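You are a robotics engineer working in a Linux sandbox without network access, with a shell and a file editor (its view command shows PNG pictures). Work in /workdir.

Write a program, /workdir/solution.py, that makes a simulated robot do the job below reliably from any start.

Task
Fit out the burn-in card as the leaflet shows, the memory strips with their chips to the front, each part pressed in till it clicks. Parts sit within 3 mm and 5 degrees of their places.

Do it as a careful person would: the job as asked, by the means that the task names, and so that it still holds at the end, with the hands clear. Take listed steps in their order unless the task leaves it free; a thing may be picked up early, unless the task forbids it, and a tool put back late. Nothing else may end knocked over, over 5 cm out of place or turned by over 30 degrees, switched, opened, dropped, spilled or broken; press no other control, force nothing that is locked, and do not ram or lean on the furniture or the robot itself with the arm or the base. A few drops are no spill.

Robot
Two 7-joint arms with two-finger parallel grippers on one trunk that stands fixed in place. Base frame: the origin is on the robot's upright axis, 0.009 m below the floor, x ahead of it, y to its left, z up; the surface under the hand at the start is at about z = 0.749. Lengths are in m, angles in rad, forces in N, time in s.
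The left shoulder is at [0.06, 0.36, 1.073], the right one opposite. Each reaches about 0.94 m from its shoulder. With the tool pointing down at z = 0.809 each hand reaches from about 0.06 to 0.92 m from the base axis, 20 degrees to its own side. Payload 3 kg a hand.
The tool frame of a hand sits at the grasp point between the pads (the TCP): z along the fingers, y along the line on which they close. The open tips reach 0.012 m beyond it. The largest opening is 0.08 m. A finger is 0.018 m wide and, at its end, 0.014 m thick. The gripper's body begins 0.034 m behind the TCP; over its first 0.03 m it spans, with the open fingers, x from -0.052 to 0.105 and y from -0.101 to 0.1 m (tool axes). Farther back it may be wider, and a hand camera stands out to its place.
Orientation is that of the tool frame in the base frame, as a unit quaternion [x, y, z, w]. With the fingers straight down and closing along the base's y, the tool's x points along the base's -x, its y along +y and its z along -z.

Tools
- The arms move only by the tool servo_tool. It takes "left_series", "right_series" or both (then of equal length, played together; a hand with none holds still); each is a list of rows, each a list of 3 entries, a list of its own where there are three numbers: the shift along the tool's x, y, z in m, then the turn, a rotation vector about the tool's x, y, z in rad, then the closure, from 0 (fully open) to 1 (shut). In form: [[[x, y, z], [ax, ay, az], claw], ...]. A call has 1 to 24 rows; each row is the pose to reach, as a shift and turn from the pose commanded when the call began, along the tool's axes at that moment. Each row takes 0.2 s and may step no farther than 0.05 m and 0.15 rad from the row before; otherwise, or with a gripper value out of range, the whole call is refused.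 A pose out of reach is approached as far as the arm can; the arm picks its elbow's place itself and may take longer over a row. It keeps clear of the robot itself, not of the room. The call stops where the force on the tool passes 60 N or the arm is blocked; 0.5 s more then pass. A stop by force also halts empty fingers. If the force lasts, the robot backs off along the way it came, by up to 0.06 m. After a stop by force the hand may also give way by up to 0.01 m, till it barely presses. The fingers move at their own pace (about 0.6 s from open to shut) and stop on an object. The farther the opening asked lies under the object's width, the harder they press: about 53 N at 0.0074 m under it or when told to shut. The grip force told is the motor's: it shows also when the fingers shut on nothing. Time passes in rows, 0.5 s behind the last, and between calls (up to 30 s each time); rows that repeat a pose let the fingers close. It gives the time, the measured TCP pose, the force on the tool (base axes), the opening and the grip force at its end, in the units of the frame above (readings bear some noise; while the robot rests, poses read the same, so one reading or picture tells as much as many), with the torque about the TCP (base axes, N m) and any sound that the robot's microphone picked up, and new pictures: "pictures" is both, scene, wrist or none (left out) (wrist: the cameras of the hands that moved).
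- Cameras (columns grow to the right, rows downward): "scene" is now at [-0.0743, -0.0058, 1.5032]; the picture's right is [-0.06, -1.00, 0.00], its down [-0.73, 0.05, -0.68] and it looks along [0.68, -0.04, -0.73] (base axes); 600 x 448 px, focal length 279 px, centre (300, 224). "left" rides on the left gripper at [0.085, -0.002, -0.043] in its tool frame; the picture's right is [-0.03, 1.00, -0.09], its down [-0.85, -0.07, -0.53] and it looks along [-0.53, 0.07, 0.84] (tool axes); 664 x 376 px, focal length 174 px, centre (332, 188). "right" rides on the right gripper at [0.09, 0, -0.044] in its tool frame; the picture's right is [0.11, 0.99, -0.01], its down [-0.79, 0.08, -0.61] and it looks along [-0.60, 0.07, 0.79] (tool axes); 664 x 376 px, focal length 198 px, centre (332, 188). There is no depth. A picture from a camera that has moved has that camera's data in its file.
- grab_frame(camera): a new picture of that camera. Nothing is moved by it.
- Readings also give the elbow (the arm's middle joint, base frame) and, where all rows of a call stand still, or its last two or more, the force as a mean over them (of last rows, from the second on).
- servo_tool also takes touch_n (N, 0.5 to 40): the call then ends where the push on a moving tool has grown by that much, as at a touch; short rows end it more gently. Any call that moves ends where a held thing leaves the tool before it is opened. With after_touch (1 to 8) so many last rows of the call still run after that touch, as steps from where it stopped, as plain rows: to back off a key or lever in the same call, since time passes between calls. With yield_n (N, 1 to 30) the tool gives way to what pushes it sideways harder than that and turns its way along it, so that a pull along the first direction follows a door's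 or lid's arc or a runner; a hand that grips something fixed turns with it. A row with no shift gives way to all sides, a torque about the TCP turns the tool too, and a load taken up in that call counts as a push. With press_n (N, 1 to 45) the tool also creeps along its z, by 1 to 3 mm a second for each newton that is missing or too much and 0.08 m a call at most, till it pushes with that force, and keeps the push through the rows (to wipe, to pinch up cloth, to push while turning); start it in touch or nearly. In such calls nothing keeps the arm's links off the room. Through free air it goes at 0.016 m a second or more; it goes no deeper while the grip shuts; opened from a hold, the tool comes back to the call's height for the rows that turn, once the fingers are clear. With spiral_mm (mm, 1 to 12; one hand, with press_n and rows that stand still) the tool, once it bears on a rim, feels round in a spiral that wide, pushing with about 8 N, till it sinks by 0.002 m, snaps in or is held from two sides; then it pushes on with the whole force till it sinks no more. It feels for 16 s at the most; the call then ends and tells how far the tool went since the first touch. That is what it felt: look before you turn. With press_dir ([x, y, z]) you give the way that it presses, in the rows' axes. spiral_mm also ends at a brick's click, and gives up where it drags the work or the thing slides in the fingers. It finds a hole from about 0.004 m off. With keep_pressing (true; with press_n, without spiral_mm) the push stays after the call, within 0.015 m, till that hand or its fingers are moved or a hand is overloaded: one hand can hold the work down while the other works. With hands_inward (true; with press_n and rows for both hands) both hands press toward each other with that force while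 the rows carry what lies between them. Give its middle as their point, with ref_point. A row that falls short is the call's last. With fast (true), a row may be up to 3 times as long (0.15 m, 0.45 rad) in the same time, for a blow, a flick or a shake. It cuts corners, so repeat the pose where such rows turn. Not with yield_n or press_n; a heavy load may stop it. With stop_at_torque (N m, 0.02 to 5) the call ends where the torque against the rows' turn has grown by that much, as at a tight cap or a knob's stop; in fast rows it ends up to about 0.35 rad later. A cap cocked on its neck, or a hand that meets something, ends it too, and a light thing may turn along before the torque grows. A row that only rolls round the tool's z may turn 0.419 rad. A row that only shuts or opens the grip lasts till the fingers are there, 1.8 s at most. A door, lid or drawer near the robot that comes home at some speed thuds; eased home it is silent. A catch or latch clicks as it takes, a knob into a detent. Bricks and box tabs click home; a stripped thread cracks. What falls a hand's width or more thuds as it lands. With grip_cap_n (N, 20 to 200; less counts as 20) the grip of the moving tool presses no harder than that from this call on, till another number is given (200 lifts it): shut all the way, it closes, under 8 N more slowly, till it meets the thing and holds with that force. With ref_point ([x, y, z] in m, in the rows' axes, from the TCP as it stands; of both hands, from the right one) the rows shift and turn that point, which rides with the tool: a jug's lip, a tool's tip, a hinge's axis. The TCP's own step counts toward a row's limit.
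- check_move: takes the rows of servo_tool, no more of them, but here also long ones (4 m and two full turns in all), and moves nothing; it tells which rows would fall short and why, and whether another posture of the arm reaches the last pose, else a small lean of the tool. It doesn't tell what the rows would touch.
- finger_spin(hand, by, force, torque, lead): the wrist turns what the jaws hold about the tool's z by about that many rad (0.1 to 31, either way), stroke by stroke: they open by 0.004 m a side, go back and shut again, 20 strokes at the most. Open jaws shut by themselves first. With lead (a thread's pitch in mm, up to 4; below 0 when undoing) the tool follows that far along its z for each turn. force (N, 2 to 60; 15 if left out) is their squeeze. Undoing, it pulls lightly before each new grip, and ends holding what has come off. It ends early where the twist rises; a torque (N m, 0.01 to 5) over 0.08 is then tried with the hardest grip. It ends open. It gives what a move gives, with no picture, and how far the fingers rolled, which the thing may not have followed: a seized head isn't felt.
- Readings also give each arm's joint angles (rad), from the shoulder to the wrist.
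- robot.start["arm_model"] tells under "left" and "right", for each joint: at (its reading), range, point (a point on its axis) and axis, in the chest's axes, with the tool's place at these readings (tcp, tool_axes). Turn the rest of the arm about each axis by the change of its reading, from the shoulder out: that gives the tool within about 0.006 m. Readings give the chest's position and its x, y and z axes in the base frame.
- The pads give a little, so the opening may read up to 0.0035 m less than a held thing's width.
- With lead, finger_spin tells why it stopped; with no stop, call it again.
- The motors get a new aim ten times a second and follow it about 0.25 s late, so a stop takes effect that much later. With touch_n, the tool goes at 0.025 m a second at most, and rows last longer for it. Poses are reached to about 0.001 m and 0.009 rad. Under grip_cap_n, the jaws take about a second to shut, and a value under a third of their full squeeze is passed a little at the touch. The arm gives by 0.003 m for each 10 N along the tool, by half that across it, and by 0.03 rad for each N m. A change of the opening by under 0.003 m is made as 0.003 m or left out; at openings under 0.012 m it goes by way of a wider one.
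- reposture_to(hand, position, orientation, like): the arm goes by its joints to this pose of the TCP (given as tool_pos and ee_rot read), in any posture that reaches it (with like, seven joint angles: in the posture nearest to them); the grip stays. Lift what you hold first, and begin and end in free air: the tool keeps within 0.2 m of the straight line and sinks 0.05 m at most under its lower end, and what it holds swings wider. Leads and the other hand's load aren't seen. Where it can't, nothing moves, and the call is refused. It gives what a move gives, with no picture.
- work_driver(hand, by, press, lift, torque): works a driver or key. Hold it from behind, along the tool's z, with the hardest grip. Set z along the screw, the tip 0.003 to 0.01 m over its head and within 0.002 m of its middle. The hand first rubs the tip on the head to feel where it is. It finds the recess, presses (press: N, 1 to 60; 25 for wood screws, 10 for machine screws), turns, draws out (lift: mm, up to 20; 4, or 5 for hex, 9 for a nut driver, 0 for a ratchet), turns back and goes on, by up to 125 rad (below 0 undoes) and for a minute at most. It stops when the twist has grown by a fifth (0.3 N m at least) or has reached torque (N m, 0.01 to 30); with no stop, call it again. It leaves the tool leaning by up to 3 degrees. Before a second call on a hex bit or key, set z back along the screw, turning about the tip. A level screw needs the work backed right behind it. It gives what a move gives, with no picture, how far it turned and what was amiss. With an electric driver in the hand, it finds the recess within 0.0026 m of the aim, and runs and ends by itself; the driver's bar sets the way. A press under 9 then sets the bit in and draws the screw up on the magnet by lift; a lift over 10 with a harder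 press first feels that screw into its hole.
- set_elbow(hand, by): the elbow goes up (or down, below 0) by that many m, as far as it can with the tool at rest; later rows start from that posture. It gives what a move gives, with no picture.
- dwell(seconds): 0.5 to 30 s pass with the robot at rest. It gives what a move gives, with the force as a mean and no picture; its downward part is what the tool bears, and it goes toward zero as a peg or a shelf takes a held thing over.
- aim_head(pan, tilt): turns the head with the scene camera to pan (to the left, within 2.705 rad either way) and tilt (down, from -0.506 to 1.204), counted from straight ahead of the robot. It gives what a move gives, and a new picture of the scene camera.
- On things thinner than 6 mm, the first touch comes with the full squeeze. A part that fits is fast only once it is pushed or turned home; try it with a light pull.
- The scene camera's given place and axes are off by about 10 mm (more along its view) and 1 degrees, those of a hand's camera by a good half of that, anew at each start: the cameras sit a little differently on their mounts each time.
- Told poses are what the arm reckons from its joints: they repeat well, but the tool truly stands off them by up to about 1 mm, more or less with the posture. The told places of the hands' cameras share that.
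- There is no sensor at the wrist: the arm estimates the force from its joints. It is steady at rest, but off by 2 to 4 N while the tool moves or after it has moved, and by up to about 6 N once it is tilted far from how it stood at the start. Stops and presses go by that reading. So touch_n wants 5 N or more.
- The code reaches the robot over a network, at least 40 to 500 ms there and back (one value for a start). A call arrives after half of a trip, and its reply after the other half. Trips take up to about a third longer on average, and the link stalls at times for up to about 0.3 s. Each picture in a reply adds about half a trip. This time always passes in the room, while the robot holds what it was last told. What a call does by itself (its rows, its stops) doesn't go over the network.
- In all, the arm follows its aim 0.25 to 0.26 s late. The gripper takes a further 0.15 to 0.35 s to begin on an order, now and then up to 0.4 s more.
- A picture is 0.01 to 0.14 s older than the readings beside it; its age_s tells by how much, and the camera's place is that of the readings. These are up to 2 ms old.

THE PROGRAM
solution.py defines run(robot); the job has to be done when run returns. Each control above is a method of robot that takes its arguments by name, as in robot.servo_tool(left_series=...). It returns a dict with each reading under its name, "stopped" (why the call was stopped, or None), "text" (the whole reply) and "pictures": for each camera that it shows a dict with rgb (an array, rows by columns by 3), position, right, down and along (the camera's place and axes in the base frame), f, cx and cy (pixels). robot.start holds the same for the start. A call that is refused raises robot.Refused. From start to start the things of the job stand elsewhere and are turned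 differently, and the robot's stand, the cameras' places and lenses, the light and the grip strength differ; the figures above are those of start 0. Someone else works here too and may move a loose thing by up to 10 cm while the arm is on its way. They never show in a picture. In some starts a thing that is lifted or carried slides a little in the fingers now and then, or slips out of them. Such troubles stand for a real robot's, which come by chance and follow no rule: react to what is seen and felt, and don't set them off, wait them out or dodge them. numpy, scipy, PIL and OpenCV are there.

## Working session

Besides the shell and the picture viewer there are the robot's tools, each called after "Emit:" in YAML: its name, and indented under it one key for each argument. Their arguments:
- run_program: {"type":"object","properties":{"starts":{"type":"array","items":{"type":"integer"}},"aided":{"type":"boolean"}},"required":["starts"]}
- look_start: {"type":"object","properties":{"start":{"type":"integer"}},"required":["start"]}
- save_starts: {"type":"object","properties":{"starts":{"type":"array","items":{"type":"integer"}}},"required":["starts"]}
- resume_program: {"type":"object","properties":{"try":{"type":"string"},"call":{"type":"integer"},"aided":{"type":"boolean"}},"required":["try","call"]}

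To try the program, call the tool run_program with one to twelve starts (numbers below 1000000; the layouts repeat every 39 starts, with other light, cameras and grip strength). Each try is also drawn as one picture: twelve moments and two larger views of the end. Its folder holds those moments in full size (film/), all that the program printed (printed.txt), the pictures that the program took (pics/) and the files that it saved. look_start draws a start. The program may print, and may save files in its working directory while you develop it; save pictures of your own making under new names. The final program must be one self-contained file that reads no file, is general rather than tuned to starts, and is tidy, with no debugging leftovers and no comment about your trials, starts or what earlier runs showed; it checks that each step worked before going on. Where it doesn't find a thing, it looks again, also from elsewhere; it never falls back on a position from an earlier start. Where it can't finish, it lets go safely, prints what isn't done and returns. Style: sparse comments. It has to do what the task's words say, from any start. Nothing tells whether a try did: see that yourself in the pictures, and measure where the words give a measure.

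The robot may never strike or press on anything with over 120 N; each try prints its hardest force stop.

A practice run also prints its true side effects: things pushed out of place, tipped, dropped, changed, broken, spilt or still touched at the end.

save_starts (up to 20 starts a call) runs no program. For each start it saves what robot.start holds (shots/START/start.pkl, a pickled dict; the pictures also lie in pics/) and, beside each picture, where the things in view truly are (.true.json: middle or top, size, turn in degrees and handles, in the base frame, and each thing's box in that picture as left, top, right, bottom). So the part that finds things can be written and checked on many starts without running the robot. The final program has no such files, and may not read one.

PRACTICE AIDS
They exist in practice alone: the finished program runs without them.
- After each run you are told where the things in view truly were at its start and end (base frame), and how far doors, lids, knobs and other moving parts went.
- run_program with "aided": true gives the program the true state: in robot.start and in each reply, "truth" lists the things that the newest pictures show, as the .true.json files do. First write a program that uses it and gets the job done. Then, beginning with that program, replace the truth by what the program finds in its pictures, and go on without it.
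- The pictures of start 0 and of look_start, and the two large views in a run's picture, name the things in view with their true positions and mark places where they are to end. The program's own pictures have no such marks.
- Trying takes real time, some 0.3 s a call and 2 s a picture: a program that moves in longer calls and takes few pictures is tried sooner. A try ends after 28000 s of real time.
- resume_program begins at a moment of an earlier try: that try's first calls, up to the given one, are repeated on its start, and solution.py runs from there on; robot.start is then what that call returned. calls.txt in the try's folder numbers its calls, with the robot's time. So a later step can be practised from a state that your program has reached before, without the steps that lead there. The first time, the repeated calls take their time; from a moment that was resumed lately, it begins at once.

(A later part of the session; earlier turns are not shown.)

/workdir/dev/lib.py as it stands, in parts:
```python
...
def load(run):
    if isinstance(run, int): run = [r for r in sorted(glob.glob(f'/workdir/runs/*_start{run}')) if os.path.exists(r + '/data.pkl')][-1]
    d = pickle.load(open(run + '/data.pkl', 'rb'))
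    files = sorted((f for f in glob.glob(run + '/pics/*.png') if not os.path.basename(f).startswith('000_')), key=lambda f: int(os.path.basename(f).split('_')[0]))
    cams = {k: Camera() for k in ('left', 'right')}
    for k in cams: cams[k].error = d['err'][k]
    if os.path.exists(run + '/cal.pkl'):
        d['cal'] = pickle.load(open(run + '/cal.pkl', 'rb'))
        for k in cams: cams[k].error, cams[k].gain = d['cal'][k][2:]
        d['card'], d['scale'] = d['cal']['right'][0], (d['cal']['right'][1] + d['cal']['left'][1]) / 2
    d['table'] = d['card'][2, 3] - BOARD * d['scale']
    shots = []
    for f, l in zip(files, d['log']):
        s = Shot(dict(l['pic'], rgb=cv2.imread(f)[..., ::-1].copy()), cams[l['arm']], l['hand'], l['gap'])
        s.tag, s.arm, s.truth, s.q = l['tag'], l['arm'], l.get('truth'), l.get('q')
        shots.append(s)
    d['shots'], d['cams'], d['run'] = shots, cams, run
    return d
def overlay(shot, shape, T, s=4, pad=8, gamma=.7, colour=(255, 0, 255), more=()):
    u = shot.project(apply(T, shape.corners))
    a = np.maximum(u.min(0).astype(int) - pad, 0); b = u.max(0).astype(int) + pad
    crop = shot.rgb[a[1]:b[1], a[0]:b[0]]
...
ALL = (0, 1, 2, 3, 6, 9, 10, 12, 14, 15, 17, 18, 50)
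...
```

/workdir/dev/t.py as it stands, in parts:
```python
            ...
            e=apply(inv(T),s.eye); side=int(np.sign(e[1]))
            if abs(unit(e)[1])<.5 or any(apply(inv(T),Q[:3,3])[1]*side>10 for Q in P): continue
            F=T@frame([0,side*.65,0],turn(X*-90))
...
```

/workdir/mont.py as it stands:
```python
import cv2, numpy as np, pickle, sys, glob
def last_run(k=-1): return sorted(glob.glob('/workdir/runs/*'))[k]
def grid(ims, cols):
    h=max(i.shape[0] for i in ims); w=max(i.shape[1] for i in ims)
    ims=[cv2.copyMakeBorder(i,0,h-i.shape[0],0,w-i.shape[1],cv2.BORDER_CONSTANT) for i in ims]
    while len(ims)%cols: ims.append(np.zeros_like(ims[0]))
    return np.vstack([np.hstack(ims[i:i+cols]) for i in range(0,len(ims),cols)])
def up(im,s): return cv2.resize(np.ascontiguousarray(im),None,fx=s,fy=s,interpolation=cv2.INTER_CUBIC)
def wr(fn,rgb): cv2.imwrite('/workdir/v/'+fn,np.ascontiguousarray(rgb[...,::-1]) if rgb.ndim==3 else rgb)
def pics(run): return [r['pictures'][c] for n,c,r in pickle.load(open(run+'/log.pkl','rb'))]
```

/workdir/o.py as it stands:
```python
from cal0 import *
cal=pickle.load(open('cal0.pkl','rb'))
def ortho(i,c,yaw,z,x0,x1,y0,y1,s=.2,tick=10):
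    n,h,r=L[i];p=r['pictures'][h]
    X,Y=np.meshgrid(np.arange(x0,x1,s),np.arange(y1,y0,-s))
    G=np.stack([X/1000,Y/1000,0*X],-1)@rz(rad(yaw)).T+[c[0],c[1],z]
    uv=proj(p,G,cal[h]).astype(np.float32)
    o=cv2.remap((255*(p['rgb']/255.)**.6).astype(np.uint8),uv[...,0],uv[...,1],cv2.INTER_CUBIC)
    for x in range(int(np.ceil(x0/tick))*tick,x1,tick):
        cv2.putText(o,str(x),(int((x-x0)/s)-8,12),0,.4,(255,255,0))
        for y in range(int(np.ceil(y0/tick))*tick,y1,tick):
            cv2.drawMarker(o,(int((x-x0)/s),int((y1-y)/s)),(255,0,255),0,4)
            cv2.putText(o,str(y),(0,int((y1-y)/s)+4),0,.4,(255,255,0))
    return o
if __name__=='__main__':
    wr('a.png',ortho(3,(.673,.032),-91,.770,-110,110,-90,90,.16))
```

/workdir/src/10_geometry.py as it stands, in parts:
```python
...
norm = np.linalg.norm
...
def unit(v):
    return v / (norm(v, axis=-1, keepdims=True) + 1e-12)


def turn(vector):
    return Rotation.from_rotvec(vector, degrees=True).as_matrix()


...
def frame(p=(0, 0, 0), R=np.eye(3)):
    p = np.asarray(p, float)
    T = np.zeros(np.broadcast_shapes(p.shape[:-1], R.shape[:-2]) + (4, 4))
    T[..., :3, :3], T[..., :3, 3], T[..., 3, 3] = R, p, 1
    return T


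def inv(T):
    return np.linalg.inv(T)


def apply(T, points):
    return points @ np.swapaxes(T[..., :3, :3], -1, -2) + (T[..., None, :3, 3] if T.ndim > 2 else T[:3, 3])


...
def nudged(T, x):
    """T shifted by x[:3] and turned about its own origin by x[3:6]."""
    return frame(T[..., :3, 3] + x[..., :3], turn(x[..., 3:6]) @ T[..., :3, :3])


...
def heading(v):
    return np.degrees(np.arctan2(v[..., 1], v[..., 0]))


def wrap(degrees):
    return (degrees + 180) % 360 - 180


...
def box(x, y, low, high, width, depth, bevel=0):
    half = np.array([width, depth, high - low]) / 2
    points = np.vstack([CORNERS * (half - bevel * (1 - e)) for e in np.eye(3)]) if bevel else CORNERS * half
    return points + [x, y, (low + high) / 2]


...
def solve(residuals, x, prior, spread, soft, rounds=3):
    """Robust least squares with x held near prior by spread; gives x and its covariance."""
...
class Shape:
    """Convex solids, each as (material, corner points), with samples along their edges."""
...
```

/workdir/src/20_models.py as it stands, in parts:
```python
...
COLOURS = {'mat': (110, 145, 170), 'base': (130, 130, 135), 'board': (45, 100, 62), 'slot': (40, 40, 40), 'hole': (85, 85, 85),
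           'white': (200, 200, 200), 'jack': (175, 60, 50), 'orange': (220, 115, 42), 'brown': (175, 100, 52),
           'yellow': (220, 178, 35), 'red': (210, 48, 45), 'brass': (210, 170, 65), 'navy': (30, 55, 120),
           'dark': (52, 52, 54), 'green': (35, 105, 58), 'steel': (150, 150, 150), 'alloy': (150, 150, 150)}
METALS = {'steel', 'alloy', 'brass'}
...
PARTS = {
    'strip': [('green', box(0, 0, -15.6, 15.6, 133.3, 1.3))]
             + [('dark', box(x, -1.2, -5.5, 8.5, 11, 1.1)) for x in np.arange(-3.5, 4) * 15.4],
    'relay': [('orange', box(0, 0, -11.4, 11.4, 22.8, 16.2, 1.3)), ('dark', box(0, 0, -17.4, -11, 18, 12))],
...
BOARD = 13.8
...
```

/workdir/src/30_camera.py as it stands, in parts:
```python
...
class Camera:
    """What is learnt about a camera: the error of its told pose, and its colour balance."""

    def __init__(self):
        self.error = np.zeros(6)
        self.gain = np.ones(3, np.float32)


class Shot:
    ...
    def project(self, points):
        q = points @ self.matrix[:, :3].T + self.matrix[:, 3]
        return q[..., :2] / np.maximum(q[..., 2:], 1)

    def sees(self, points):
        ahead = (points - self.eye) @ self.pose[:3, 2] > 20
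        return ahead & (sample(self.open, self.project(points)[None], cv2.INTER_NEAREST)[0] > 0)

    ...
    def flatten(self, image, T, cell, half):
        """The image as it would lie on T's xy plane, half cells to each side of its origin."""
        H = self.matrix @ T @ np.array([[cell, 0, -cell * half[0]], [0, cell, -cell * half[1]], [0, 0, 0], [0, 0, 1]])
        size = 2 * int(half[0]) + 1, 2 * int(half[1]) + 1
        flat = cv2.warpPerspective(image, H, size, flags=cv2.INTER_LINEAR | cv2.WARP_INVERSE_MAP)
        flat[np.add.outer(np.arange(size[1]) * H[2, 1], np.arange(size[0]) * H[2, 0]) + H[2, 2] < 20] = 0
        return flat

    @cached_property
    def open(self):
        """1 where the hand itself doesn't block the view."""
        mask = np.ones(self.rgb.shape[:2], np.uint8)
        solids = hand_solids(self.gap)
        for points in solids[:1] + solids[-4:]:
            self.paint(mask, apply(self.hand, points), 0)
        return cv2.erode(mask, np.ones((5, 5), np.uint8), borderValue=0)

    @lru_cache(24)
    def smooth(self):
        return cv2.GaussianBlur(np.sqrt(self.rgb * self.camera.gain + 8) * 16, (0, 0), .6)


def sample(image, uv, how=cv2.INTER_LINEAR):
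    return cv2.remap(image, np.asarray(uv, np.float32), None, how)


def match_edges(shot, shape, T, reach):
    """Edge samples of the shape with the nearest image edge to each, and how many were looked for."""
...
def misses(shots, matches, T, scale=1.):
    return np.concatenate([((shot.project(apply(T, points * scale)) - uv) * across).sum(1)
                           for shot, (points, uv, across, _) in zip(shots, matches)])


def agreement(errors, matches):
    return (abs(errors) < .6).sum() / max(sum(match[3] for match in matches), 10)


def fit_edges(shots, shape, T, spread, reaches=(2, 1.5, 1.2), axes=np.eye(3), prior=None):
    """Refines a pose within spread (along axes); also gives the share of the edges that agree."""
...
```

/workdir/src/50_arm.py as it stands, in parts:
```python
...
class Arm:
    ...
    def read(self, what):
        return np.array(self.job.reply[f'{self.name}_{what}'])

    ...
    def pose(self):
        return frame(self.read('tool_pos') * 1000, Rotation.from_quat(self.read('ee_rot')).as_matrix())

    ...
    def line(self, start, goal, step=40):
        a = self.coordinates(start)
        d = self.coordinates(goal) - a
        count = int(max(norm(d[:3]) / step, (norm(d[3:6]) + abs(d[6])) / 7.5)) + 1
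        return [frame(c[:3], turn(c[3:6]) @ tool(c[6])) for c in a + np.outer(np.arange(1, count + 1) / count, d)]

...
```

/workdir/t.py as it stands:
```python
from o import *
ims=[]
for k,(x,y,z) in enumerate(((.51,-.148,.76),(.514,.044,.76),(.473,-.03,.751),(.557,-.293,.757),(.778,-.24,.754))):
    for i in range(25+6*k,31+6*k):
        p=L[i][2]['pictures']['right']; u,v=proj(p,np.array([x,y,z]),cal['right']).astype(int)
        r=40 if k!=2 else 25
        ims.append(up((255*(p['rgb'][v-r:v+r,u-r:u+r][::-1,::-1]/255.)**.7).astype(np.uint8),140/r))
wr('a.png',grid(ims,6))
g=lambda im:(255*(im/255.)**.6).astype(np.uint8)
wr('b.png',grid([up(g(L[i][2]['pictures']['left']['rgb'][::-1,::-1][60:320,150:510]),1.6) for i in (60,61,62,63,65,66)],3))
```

View /workdir/v/a.png

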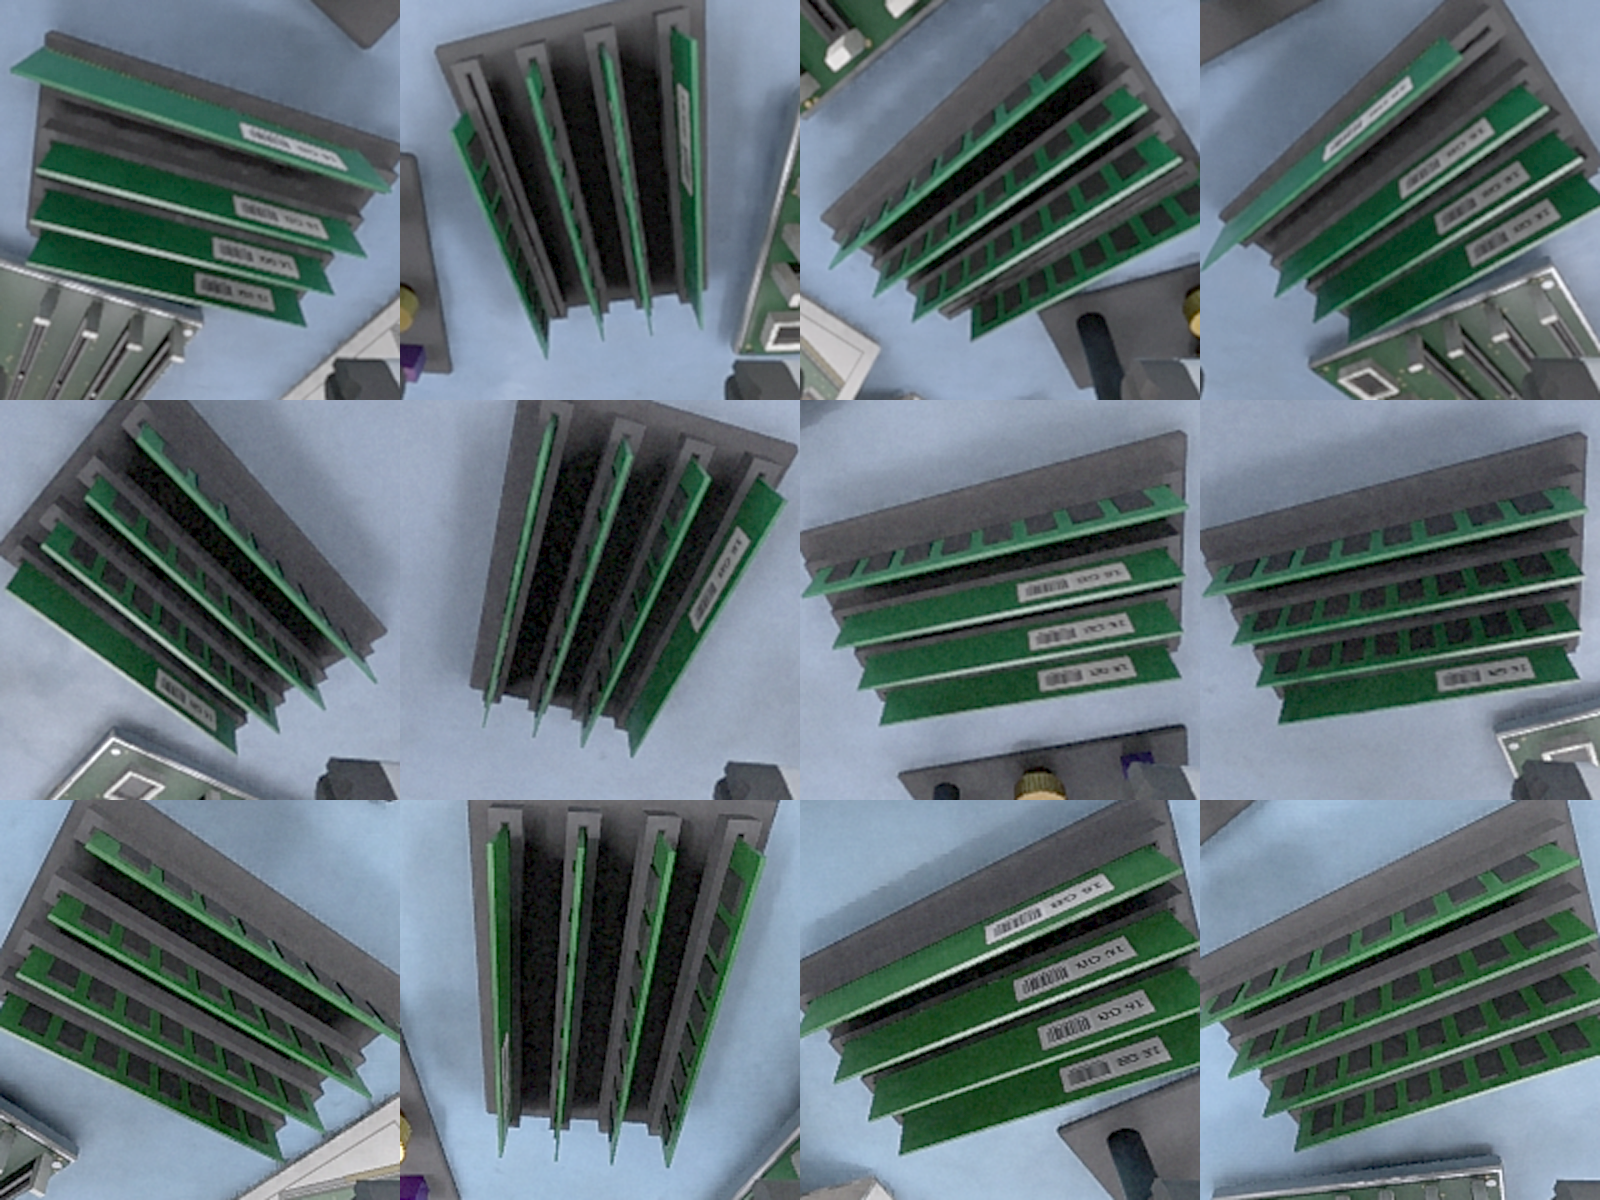

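```bash
cd /workdir/dev && sed -i 's/<.5 or any/<.3 or any/' t.py && python3 t.py
```

```text
21 24
[array([137., 146., 153.], dtype=float32), array([22., 27., 28.], dtype=float32), array([19., 70., 44.], dtype=float32), array([32., 68., 48.], dtype=float32)]
```

View /workdir/v/a.png

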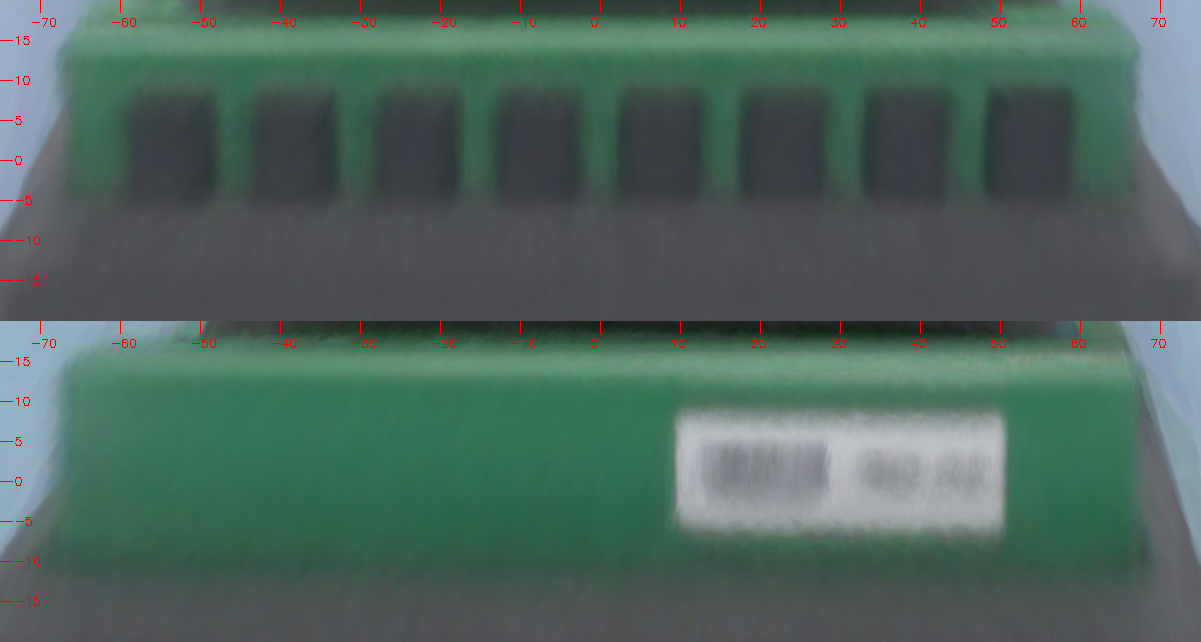

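```bash
cd /workdir && python3 - <<'E'
import re
p='src/20_models.py'; s=open(p).read()
s=s.replace("""    'strip': [('green', box(0, 0, -15.6, 15.6, 133.3, 1.3))]
             + [('dark', box(x, -1.2, -5.5, 8.5, 11, 1.1)) for x in np.arange(-3.5, 4) * 15.4],""","""    'strip': [('green', box(0, 0, -15.6, 15.6, 133.3, 1.3)), ('white', box(30, .65, -5, 9, 40, .2))]
             + [('dark', box(x, -1.2, -4.5, 8.5, 11, 1.1)) for x in np.arange(-3.5, 4) * 15.3],""")
s=s.replace("'red': (210, 48, 45)","'red': (208, 52, 56)").replace("'yellow': (220, 178, 35)","'yellow': (225, 190, 48)").replace("'green': (35, 105, 58)","'green': (30, 105, 56)").replace("'orange': (220, 115, 42)","'orange': (220, 120, 48)")
open(p,'w').write(s)
p='src/30_camera.py'; s=open(p).read()
s=s.replace('''the error of its told pose, and its colour balance."""''','''the error of its told pose, its colour balance and the mat's look."""''')
s=s.replace("""        self.gain = np.ones(3, np.float32)
""","""        self.gain = np.ones(3, np.float32)
        self.mat = np.array(COLOURS['mat'])
""")
s=s.replace("""    @lru_cache(24)
    def smooth""","""    @cached_property
    def bare(self):
        \"\"\"1 where the bare mat shows.\"\"\"
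        r, g, b = cv2.split(np.log((cv2.blur(self.rgb, (3, 3)) + 5.) / (self.camera.mat + 5)))
        mask = (abs(r - g) < .07) & (abs(g - b) < .05) & (g > -.5) & (g < .25)
        return cv2.morphologyEx(mask * self.open, cv2.MORPH_OPEN, None)

    @lru_cache(40)
    def smooth""")
open(p,'w').write(s)
E
cat > src/38_room.py <<'E'


# ---------------------------------------------------------------- what is in the way

def stereo(a, b):
    """Points seen in two shots, the second from a little to the right of the first."""
    right = unit(b.eye - a.eye)
    down = unit(np.cross(a.pose[:3, 2], right))
    height, width = a.open.shape
    lens = np.array([[a.f, 0, width / 2 + 80], [0, a.f, height / 2], [0, 0, 1]])
    rays = np.array([right, down, np.cross(right, down)]).T @ inv(lens)
    images, masks, slopes = [], [], []
    for shot in (a, b):
        image = np.dstack([cv2.GaussianBlur(np.sqrt(shot.rgb * 255.).astype(np.uint8), (0, 0), .6), shot.open])
        image = cv2.warpPerspective(image, shot.matrix[:, :3] @ rays, (width + 80, height),
                                    flags=cv2.INTER_CUBIC | cv2.WARP_INVERSE_MAP, borderMode=cv2.BORDER_REPLICATE)
        images.append(image[..., :3].copy())
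        masks.append(image[..., 3].copy())
        slopes.append(cv2.Sobel(images[-1], cv2.CV_32F, 1, 0))
    matcher = cv2.StereoSGBM_create(0, 80, 5, 600, 4800, 1, 31, 10, 40, 2, cv2.STEREO_SGBM_MODE_HH)
    shift = matcher.compute(*images) / 16
    v, u = np.indices(shift.shape)
    partner = np.dstack([u - shift, v])
    p, q = slopes[0], sample(slopes[1], partner)
    pq, pp, qq = (cv2.blur(product.sum(2), (5, 5)) for product in (p * q, p * p, q * q))
    good = (shift > a.f / 10) & (masks[0] * sample(masks[1], partner) > 0) & (pq > .6 * np.sqrt((pp + 150) * (qq + 150)))
    return a.eye + np.dstack([u, v, good])[good] @ rays.T * a.f * norm(b.eye - a.eye) / shift[good, None]


def carve(points, shots):
    """Drops the points through which a shot sees the mat."""
    for shot in shots:
        u, v = np.clip(shot.project(points) + .5, 0, np.subtract(shot.bare.shape[::-1], 1)).astype(int).T
        points = points[shot.bare[v, u] == 0]
    return points


class Relief:
    """A height map."""

    def __init__(self, low, high, cell, heights=-1e3):
        self.low, self.high, self.cell = np.array(low), np.array(high), cell
        self.heights = np.full(((self.high - self.low) / cell).astype(int), heights, np.float32)

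    def cells(self, points):
        return tuple(np.clip(((points[..., k] - self.low[k]) / self.cell + .5).astype(int), 0, size - 1)
                     for k, size in enumerate(self.heights.shape))

    def add_points(self, points):
        np.maximum.at(self.heights, self.cells(points), points[:, 2].astype(np.float32))
        return self

    def add_solids(self, solids):
        for points in solids:
            window = tuple(slice(k.min(), k.max() + 1) for k in self.cells(points))
            planes = ConvexHull(points).equations
            side = (np.dstack(np.mgrid[window]) * self.cell + self.low) @ planes[:, :2].T + planes[:, 3] - .3
            up = planes[:, 2] > .01
            top = (-side[..., up] / planes[up, 2]).min(2)
            top[(side + top[..., None] * planes[:, 2]).max(2) > .01] = -1e3
            self.heights[window] = np.maximum(self.heights[window], top)
        return self

    def grown(self, margin):
        disc = cv2.getStructuringElement(cv2.MORPH_ELLIPSE, (2 * round(margin / self.cell) + 1,) * 2)
        return Relief(self.low, self.high, self.cell, cv2.dilate(self.heights, disc) + margin)

    def depth(self, points):
        return self.heights[self.cells(points)] - points[..., 2]
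E
cd dev && python3 - <<'E'
p='lib.py'; s=open(p).read()
s=s.replace("    d['shots'], d['cams'], d['run'] = shots, cams, run\n","""    d['shots'], d['cams'], d['run'] = shots, cams, run
    front=apply(d['card'],np.array([(x,y,-BOARD) for x in range(-200,201,20) for y in range(-220,-99,20)]))
    for k in cams:
        cams[k].mat=np.median(np.vstack([sample(s.rgb,s.project(front)[None])[0][s.sees(front)] for s in shots if s.arm==k and s.tag=='cal']),0)
""")
open(p,'w').write(s)
E
cat > t.py <<'E'
from lib import *
ims=[]
for st in ALL[:12]:
    d=load(st); s=[s for s in d['shots'] if s.tag=='survey'][8]
    im=s.rgb.copy(); im[s.bare>0]=im[s.bare>0]*[1,.6,1]; ims.append(im[:300,100:560]); print(st,s.camera.mat*s.camera.gain)
wr('a.png',grid(ims,4))
E
python3 t.py
```

```text
0 [105.4  129.27 149.69]
1 [126.67 143.91 180.82]
2 [104.45 118.92 145.57]
3 [120.78 136.2  164.03]
6 [ 99.7  125.15 157.32]
9 [107.85 130.5  167.42]
10 [109.97 131.71 159.24]
12 [110.69 142.11 172.82]
14 [112.82 142.55 177.78]
15 [116.94 148.3  175.84]
17 [112.79 150.6  170.26]
18 [104.46 141.48 166.15]
```

View /workdir/v/a.png

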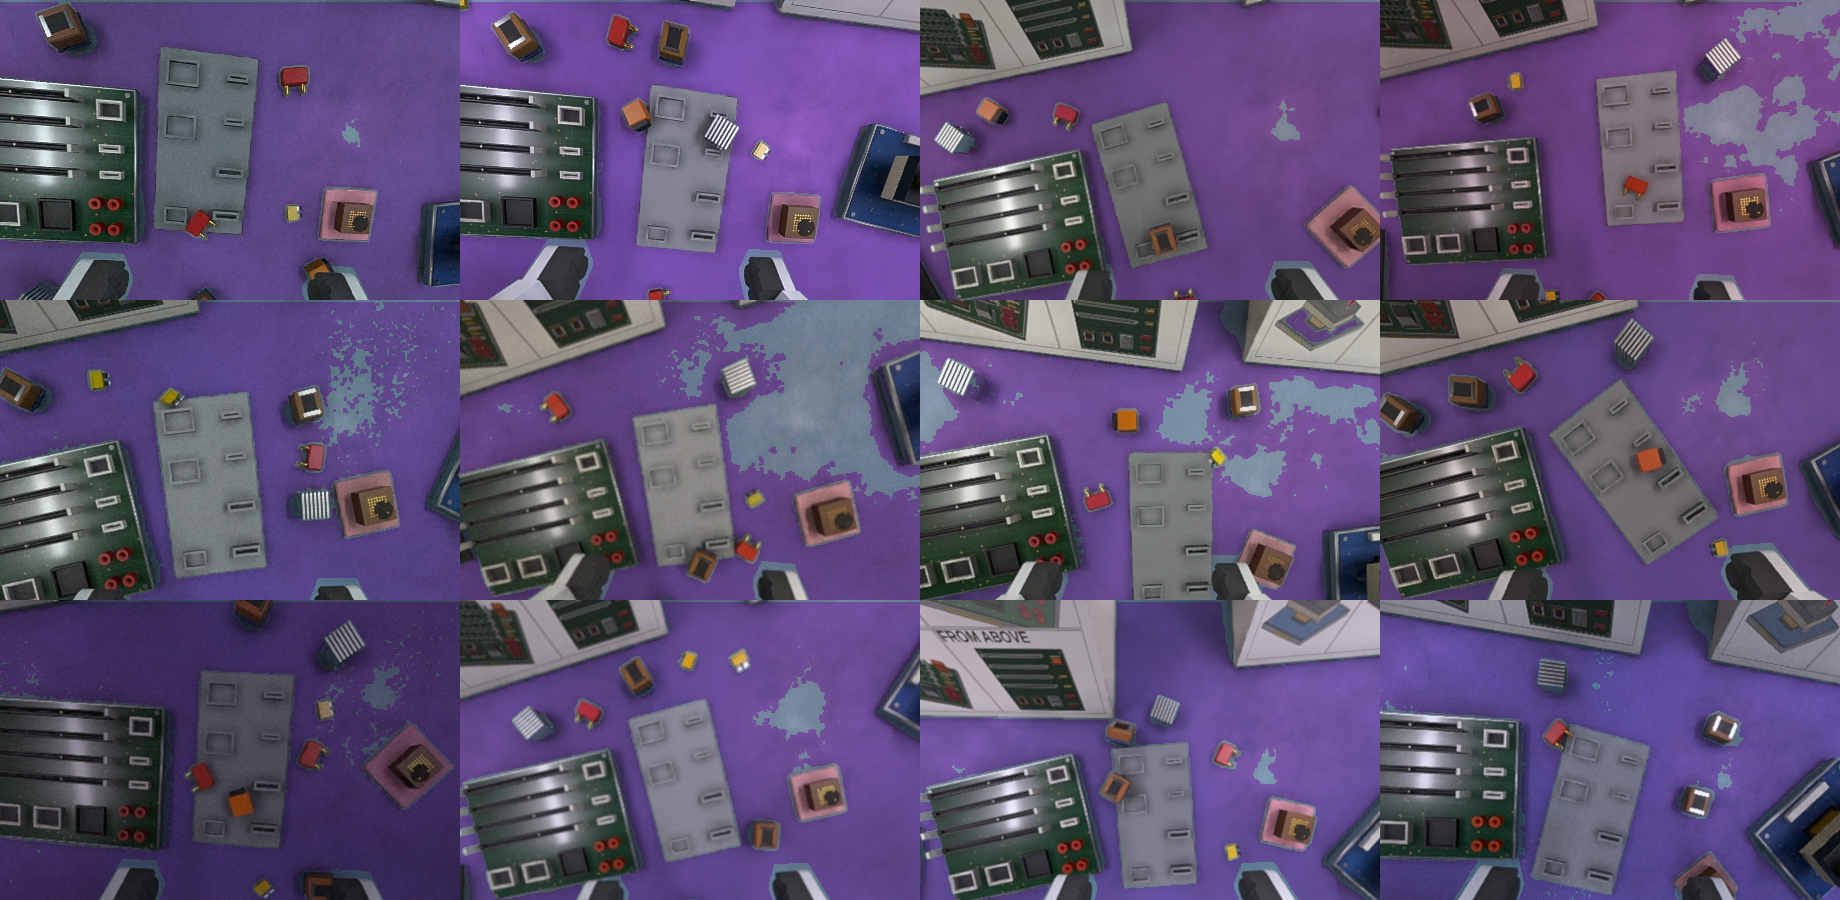

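```bash
cd /workdir/dev && cat > t.py <<'E'
from lib import *
acc=[];PL={}
for st in ALL:
    d=load(st); t=[t for t in d['things'] if t['name']=='plug holder']
    if not t: print(st,'none'); continue
    t=t[0]; c=np.array(t['centre'])*1000
    T=frame([*c[:2],d['table']],turn(Z*t['yaw']))
    sh=Shape([('grey',box(0,0,0,6,105.5,199.5))],d['scale'])
    S=[s for s in d['shots'] if s.arm=='right' and s.tag!='high' and s.sees(c[None])[0] and norm(s.eye-c)<300]
    T,share=fit_edges(S,sh,T,[2,2,.3,.01,.01,1]); PL[st]=T
    print(st,np.array(t['size'])*1000/d['scale'],round(share,2),apply(inv(d['card']),c).round(),round(wrap(t['yaw']-heading(d['card'][:3,0]))))
    for s in S:
        if unit(s.eye-c)[2]>.8: acc.append(s.flatten(s.rgb*s.camera.gain,T@frame([0,0,15*d['scale']],turn(Z*90)@turn(X*180)),d['scale']/6,(660,360)))
pickle.dump(PL,open('pl.pkl','wb'))
im=np.clip((np.median(acc[::2],0)-50)*2,0,255).astype(np.uint8)
for x in range(-100,101,10): cv2.line(im,(660+6*x,0),(660+6*x,12),(255,0,0)); cv2.putText(im,str(x),(650+6*x,26),0,.4,(255,0,0))
for z in range(-50,51,10): cv2.line(im,(0,360+6*z),(12,360+6*z),(255,0,0)); cv2.putText(im,str(z),(14,364+6*z),0,.4,(255,0,0))
wr('a.png',im)
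E
python3 t.py
```

```text
0 [105.47 198.88  15.07] 0.41 [175.  30.  -7.] -1
1 [105.68 198.28  15.1 ] 0.53 [210.   4.  -6.] -3
2 [104.75 198.93  15.87] 0.38 [173.  19.  -6.] 5
3 [105.02 198.38  15.91] 0.35 [230.  53.  -6.] 0
6 [105.31 198.46  15.19] 0.45 [188.  13.  -6.] -6
9 [104.8  197.62  14.97] 0.39 [190.  -2.  -8.] -5
10 [104.63 198.29  14.95] 0.44 [229. -60.  -7.] -9
12 [105.8  198.62  14.97] 0.64 [218.  -2.  -6.] 22
14 [105.84 198.69  14.98] 0.46 [196.  28.  -7.] 1
15 [105.66 199.25  15.09] 0.29 [190.  21.  -6.] 2
17 [105.03 198.85  15.3 ] 0.4 [191. -25.  -7.] -8
18 [105.67 198.79  15.69] 0.44 [186. -21.  -7.] -12
50 [105.43 198.92  14.92] 0.5 [182.  10.  -6.] 2
```

View /workdir/v/a.png

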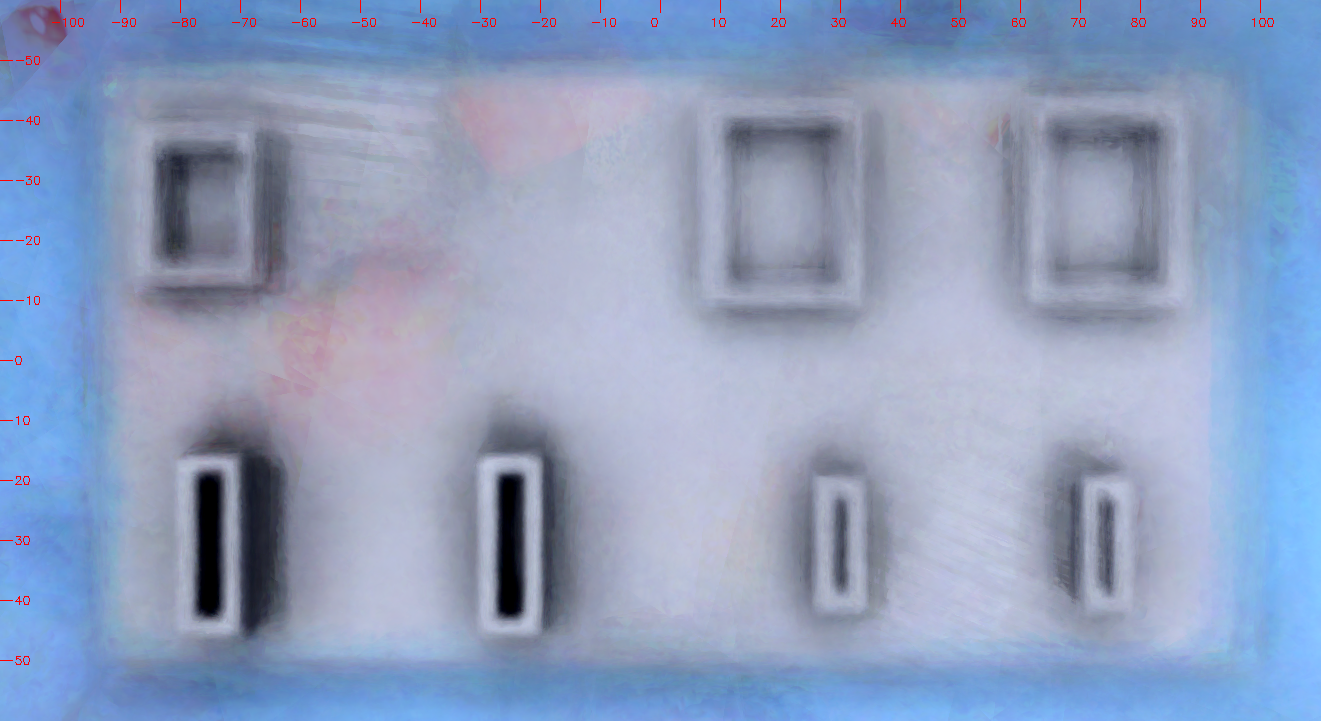

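```bash
cd /workdir/dev && cat > dims.py <<'E'
from lib import *
def refine(build,x,data,spread,rounds=4,reach=(2,1.5,1.2,1.2),sd=1.,spacing=1.5):
    """data: list of [shots,T,scale]; build(x)->solids"""
    x=np.array(x,float); x0=x.copy()
    for it in range(rounds):
        sol=build(x); sh=Shape(sol,spacing=spacing)
        C=sh.corners; dC=np.array([np.vstack([p for _,p in build(x+e*.01)])-C for e in np.eye(len(x))])/.01
        own=np.concatenate([[i]*len(p) for i,(_,p) in enumerate(sol)]); D={}
        for p,al in zip(sh.edge,sh.along):
            t=(C-p)@al; on=norm(C-p-t[:,None]*al,axis=1)<1e-6
            for o in set(own[on]):
                a=np.flatnonzero(on&(own==o)&(t<0)); b=np.flatnonzero(on&(own==o)&(t>0))
                if len(a) and len(b): a,b=a[0],b[0]; w=-t[a]/(t[b]-t[a]); D[p.tobytes()]=dC[:,a]*(1-w)+dC[:,b]*w
        A=np.eye(len(x))/sd**2; g=(x-x0)/sd**2; shares=[]
        for e in data:
            S,T,sc=e; K=np.diag([sc]*3+[1])
            M=[match_edges(s,sh,T@K,reach[min(it,3)]) for s in S]
            v,_=solve(lambda v:misses(S,M,nudged(T,v),sc),np.zeros(6),0,spread,.4); T=e[1]=nudged(T,v)
            r=misses(S,M,T,sc); shares.append(agreement(r,M))
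            dP=[np.array([D[p.tobytes()] for p in m[0]]).reshape(-1,len(x),3) for m in M]
            J=np.array([(misses(S,[(m[0]+q[:,k]*.01,)+m[1:] for m,q in zip(M,dP)],T,sc)-r)/.01 for k in range(len(x))]).T
            P=np.array([(misses(S,M,nudged(T,u*.01),sc)-r)/.01 for u in np.eye(6)]).T
            w=1/(1+(r/.4)**2)[:,None]
            Q=(J*w).T@P@inv((P*w).T@P+np.diag(np.power(spread,-2.)))
            A+=(J*w).T@J-Q@(P*w).T@J; g+=(J*w).T@r-Q@(P*w).T@r
        x=x-1.3*np.linalg.solve(A,g); print(round(np.mean(shares),3),x)
    return x
E
cat > t.py <<'E'
from dims import *
PL=pickle.load(open('pl.pkl','rb')); data=[]
for st in (0,1,2,6,10,12,15,18):
    d=load(st); T=PL[st]; c=T[:3,3]
    data.append([[s for s in d['shots'] if s.arm=='right' and s.tag!='high' and s.sees(c[None])[0] and norm(s.eye-c)<260][::2],T,d['scale']])
def build(x):
    return [('grey',box(0,0,0,x[0],x[1],x[2])),('grey',box(x[3],x[4],x[0],x[5],x[6],x[7]))]+[('grey',box(x[3],y,x[0],x[5],x[10],x[11])) for y in x[8:10]]+[('grey',box(x[12],y,x[0],x[15],x[16],x[17])) for y in x[13:15]]+[('grey',box(x[12],y,x[0],x[20],x[21],x[22])) for y in x[18:20]]
refine(build,[5.5,105.3,198.6,-26,-79,11.5,25.5,19.5,21,76,33.5,25.5,31,-75,-25,15,30,10.5,30,75,12.5,22,8],data,[2,2,.3,.01,.01,1],6,spacing=3)
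E
python3 t.py
```

```text
0.355 [  5.53 105.15 198.46 -26.07 -79.14  11.25  25.32  19.4   20.85  75.81  33.34  25.23  30.99 -74.94 -25.04  15.13  29.85  10.23  29.97  74.96  12.5   21.77   7.71]
0.41 [  5.52 105.08 198.39 -26.15 -79.24  11.09  25.26  19.4   20.75  75.69  33.29  25.11  31.   -74.89 -25.04  15.24  29.77  10.11  29.95  74.96  12.46  21.65   7.57]
0.432 [  5.47 105.09 198.35 -26.21 -79.29  10.93  25.28  19.43  20.71  75.6   33.29  25.08  31.01 -74.85 -25.03  15.29  29.73  10.05  29.95  74.97  12.37  21.57   7.5 ]
0.439 [  5.39 105.1  198.32 -26.3  -79.33  10.75  25.3   19.42  20.67  75.54  33.34  25.07  31.02 -74.81 -25.02  15.27  29.71  10.01  29.94  74.97  12.26  21.52   7.46]
0.449 [  5.3  105.12 198.29 -26.41 -79.36  10.54  25.33  19.42  20.63  75.49  33.41  25.09  31.02 -74.78 -25.01  15.23  29.7    9.99  29.94  74.97  12.15  21.48   7.43]
0.457 [  5.19 105.13 198.28 -26.52 -79.39  10.31  25.37  19.42  20.59  75.45  33.5   25.14  31.02 -74.75 -25.01  15.15  29.7    9.97  29.94  74.97  12.03  21.45   7.41]
```

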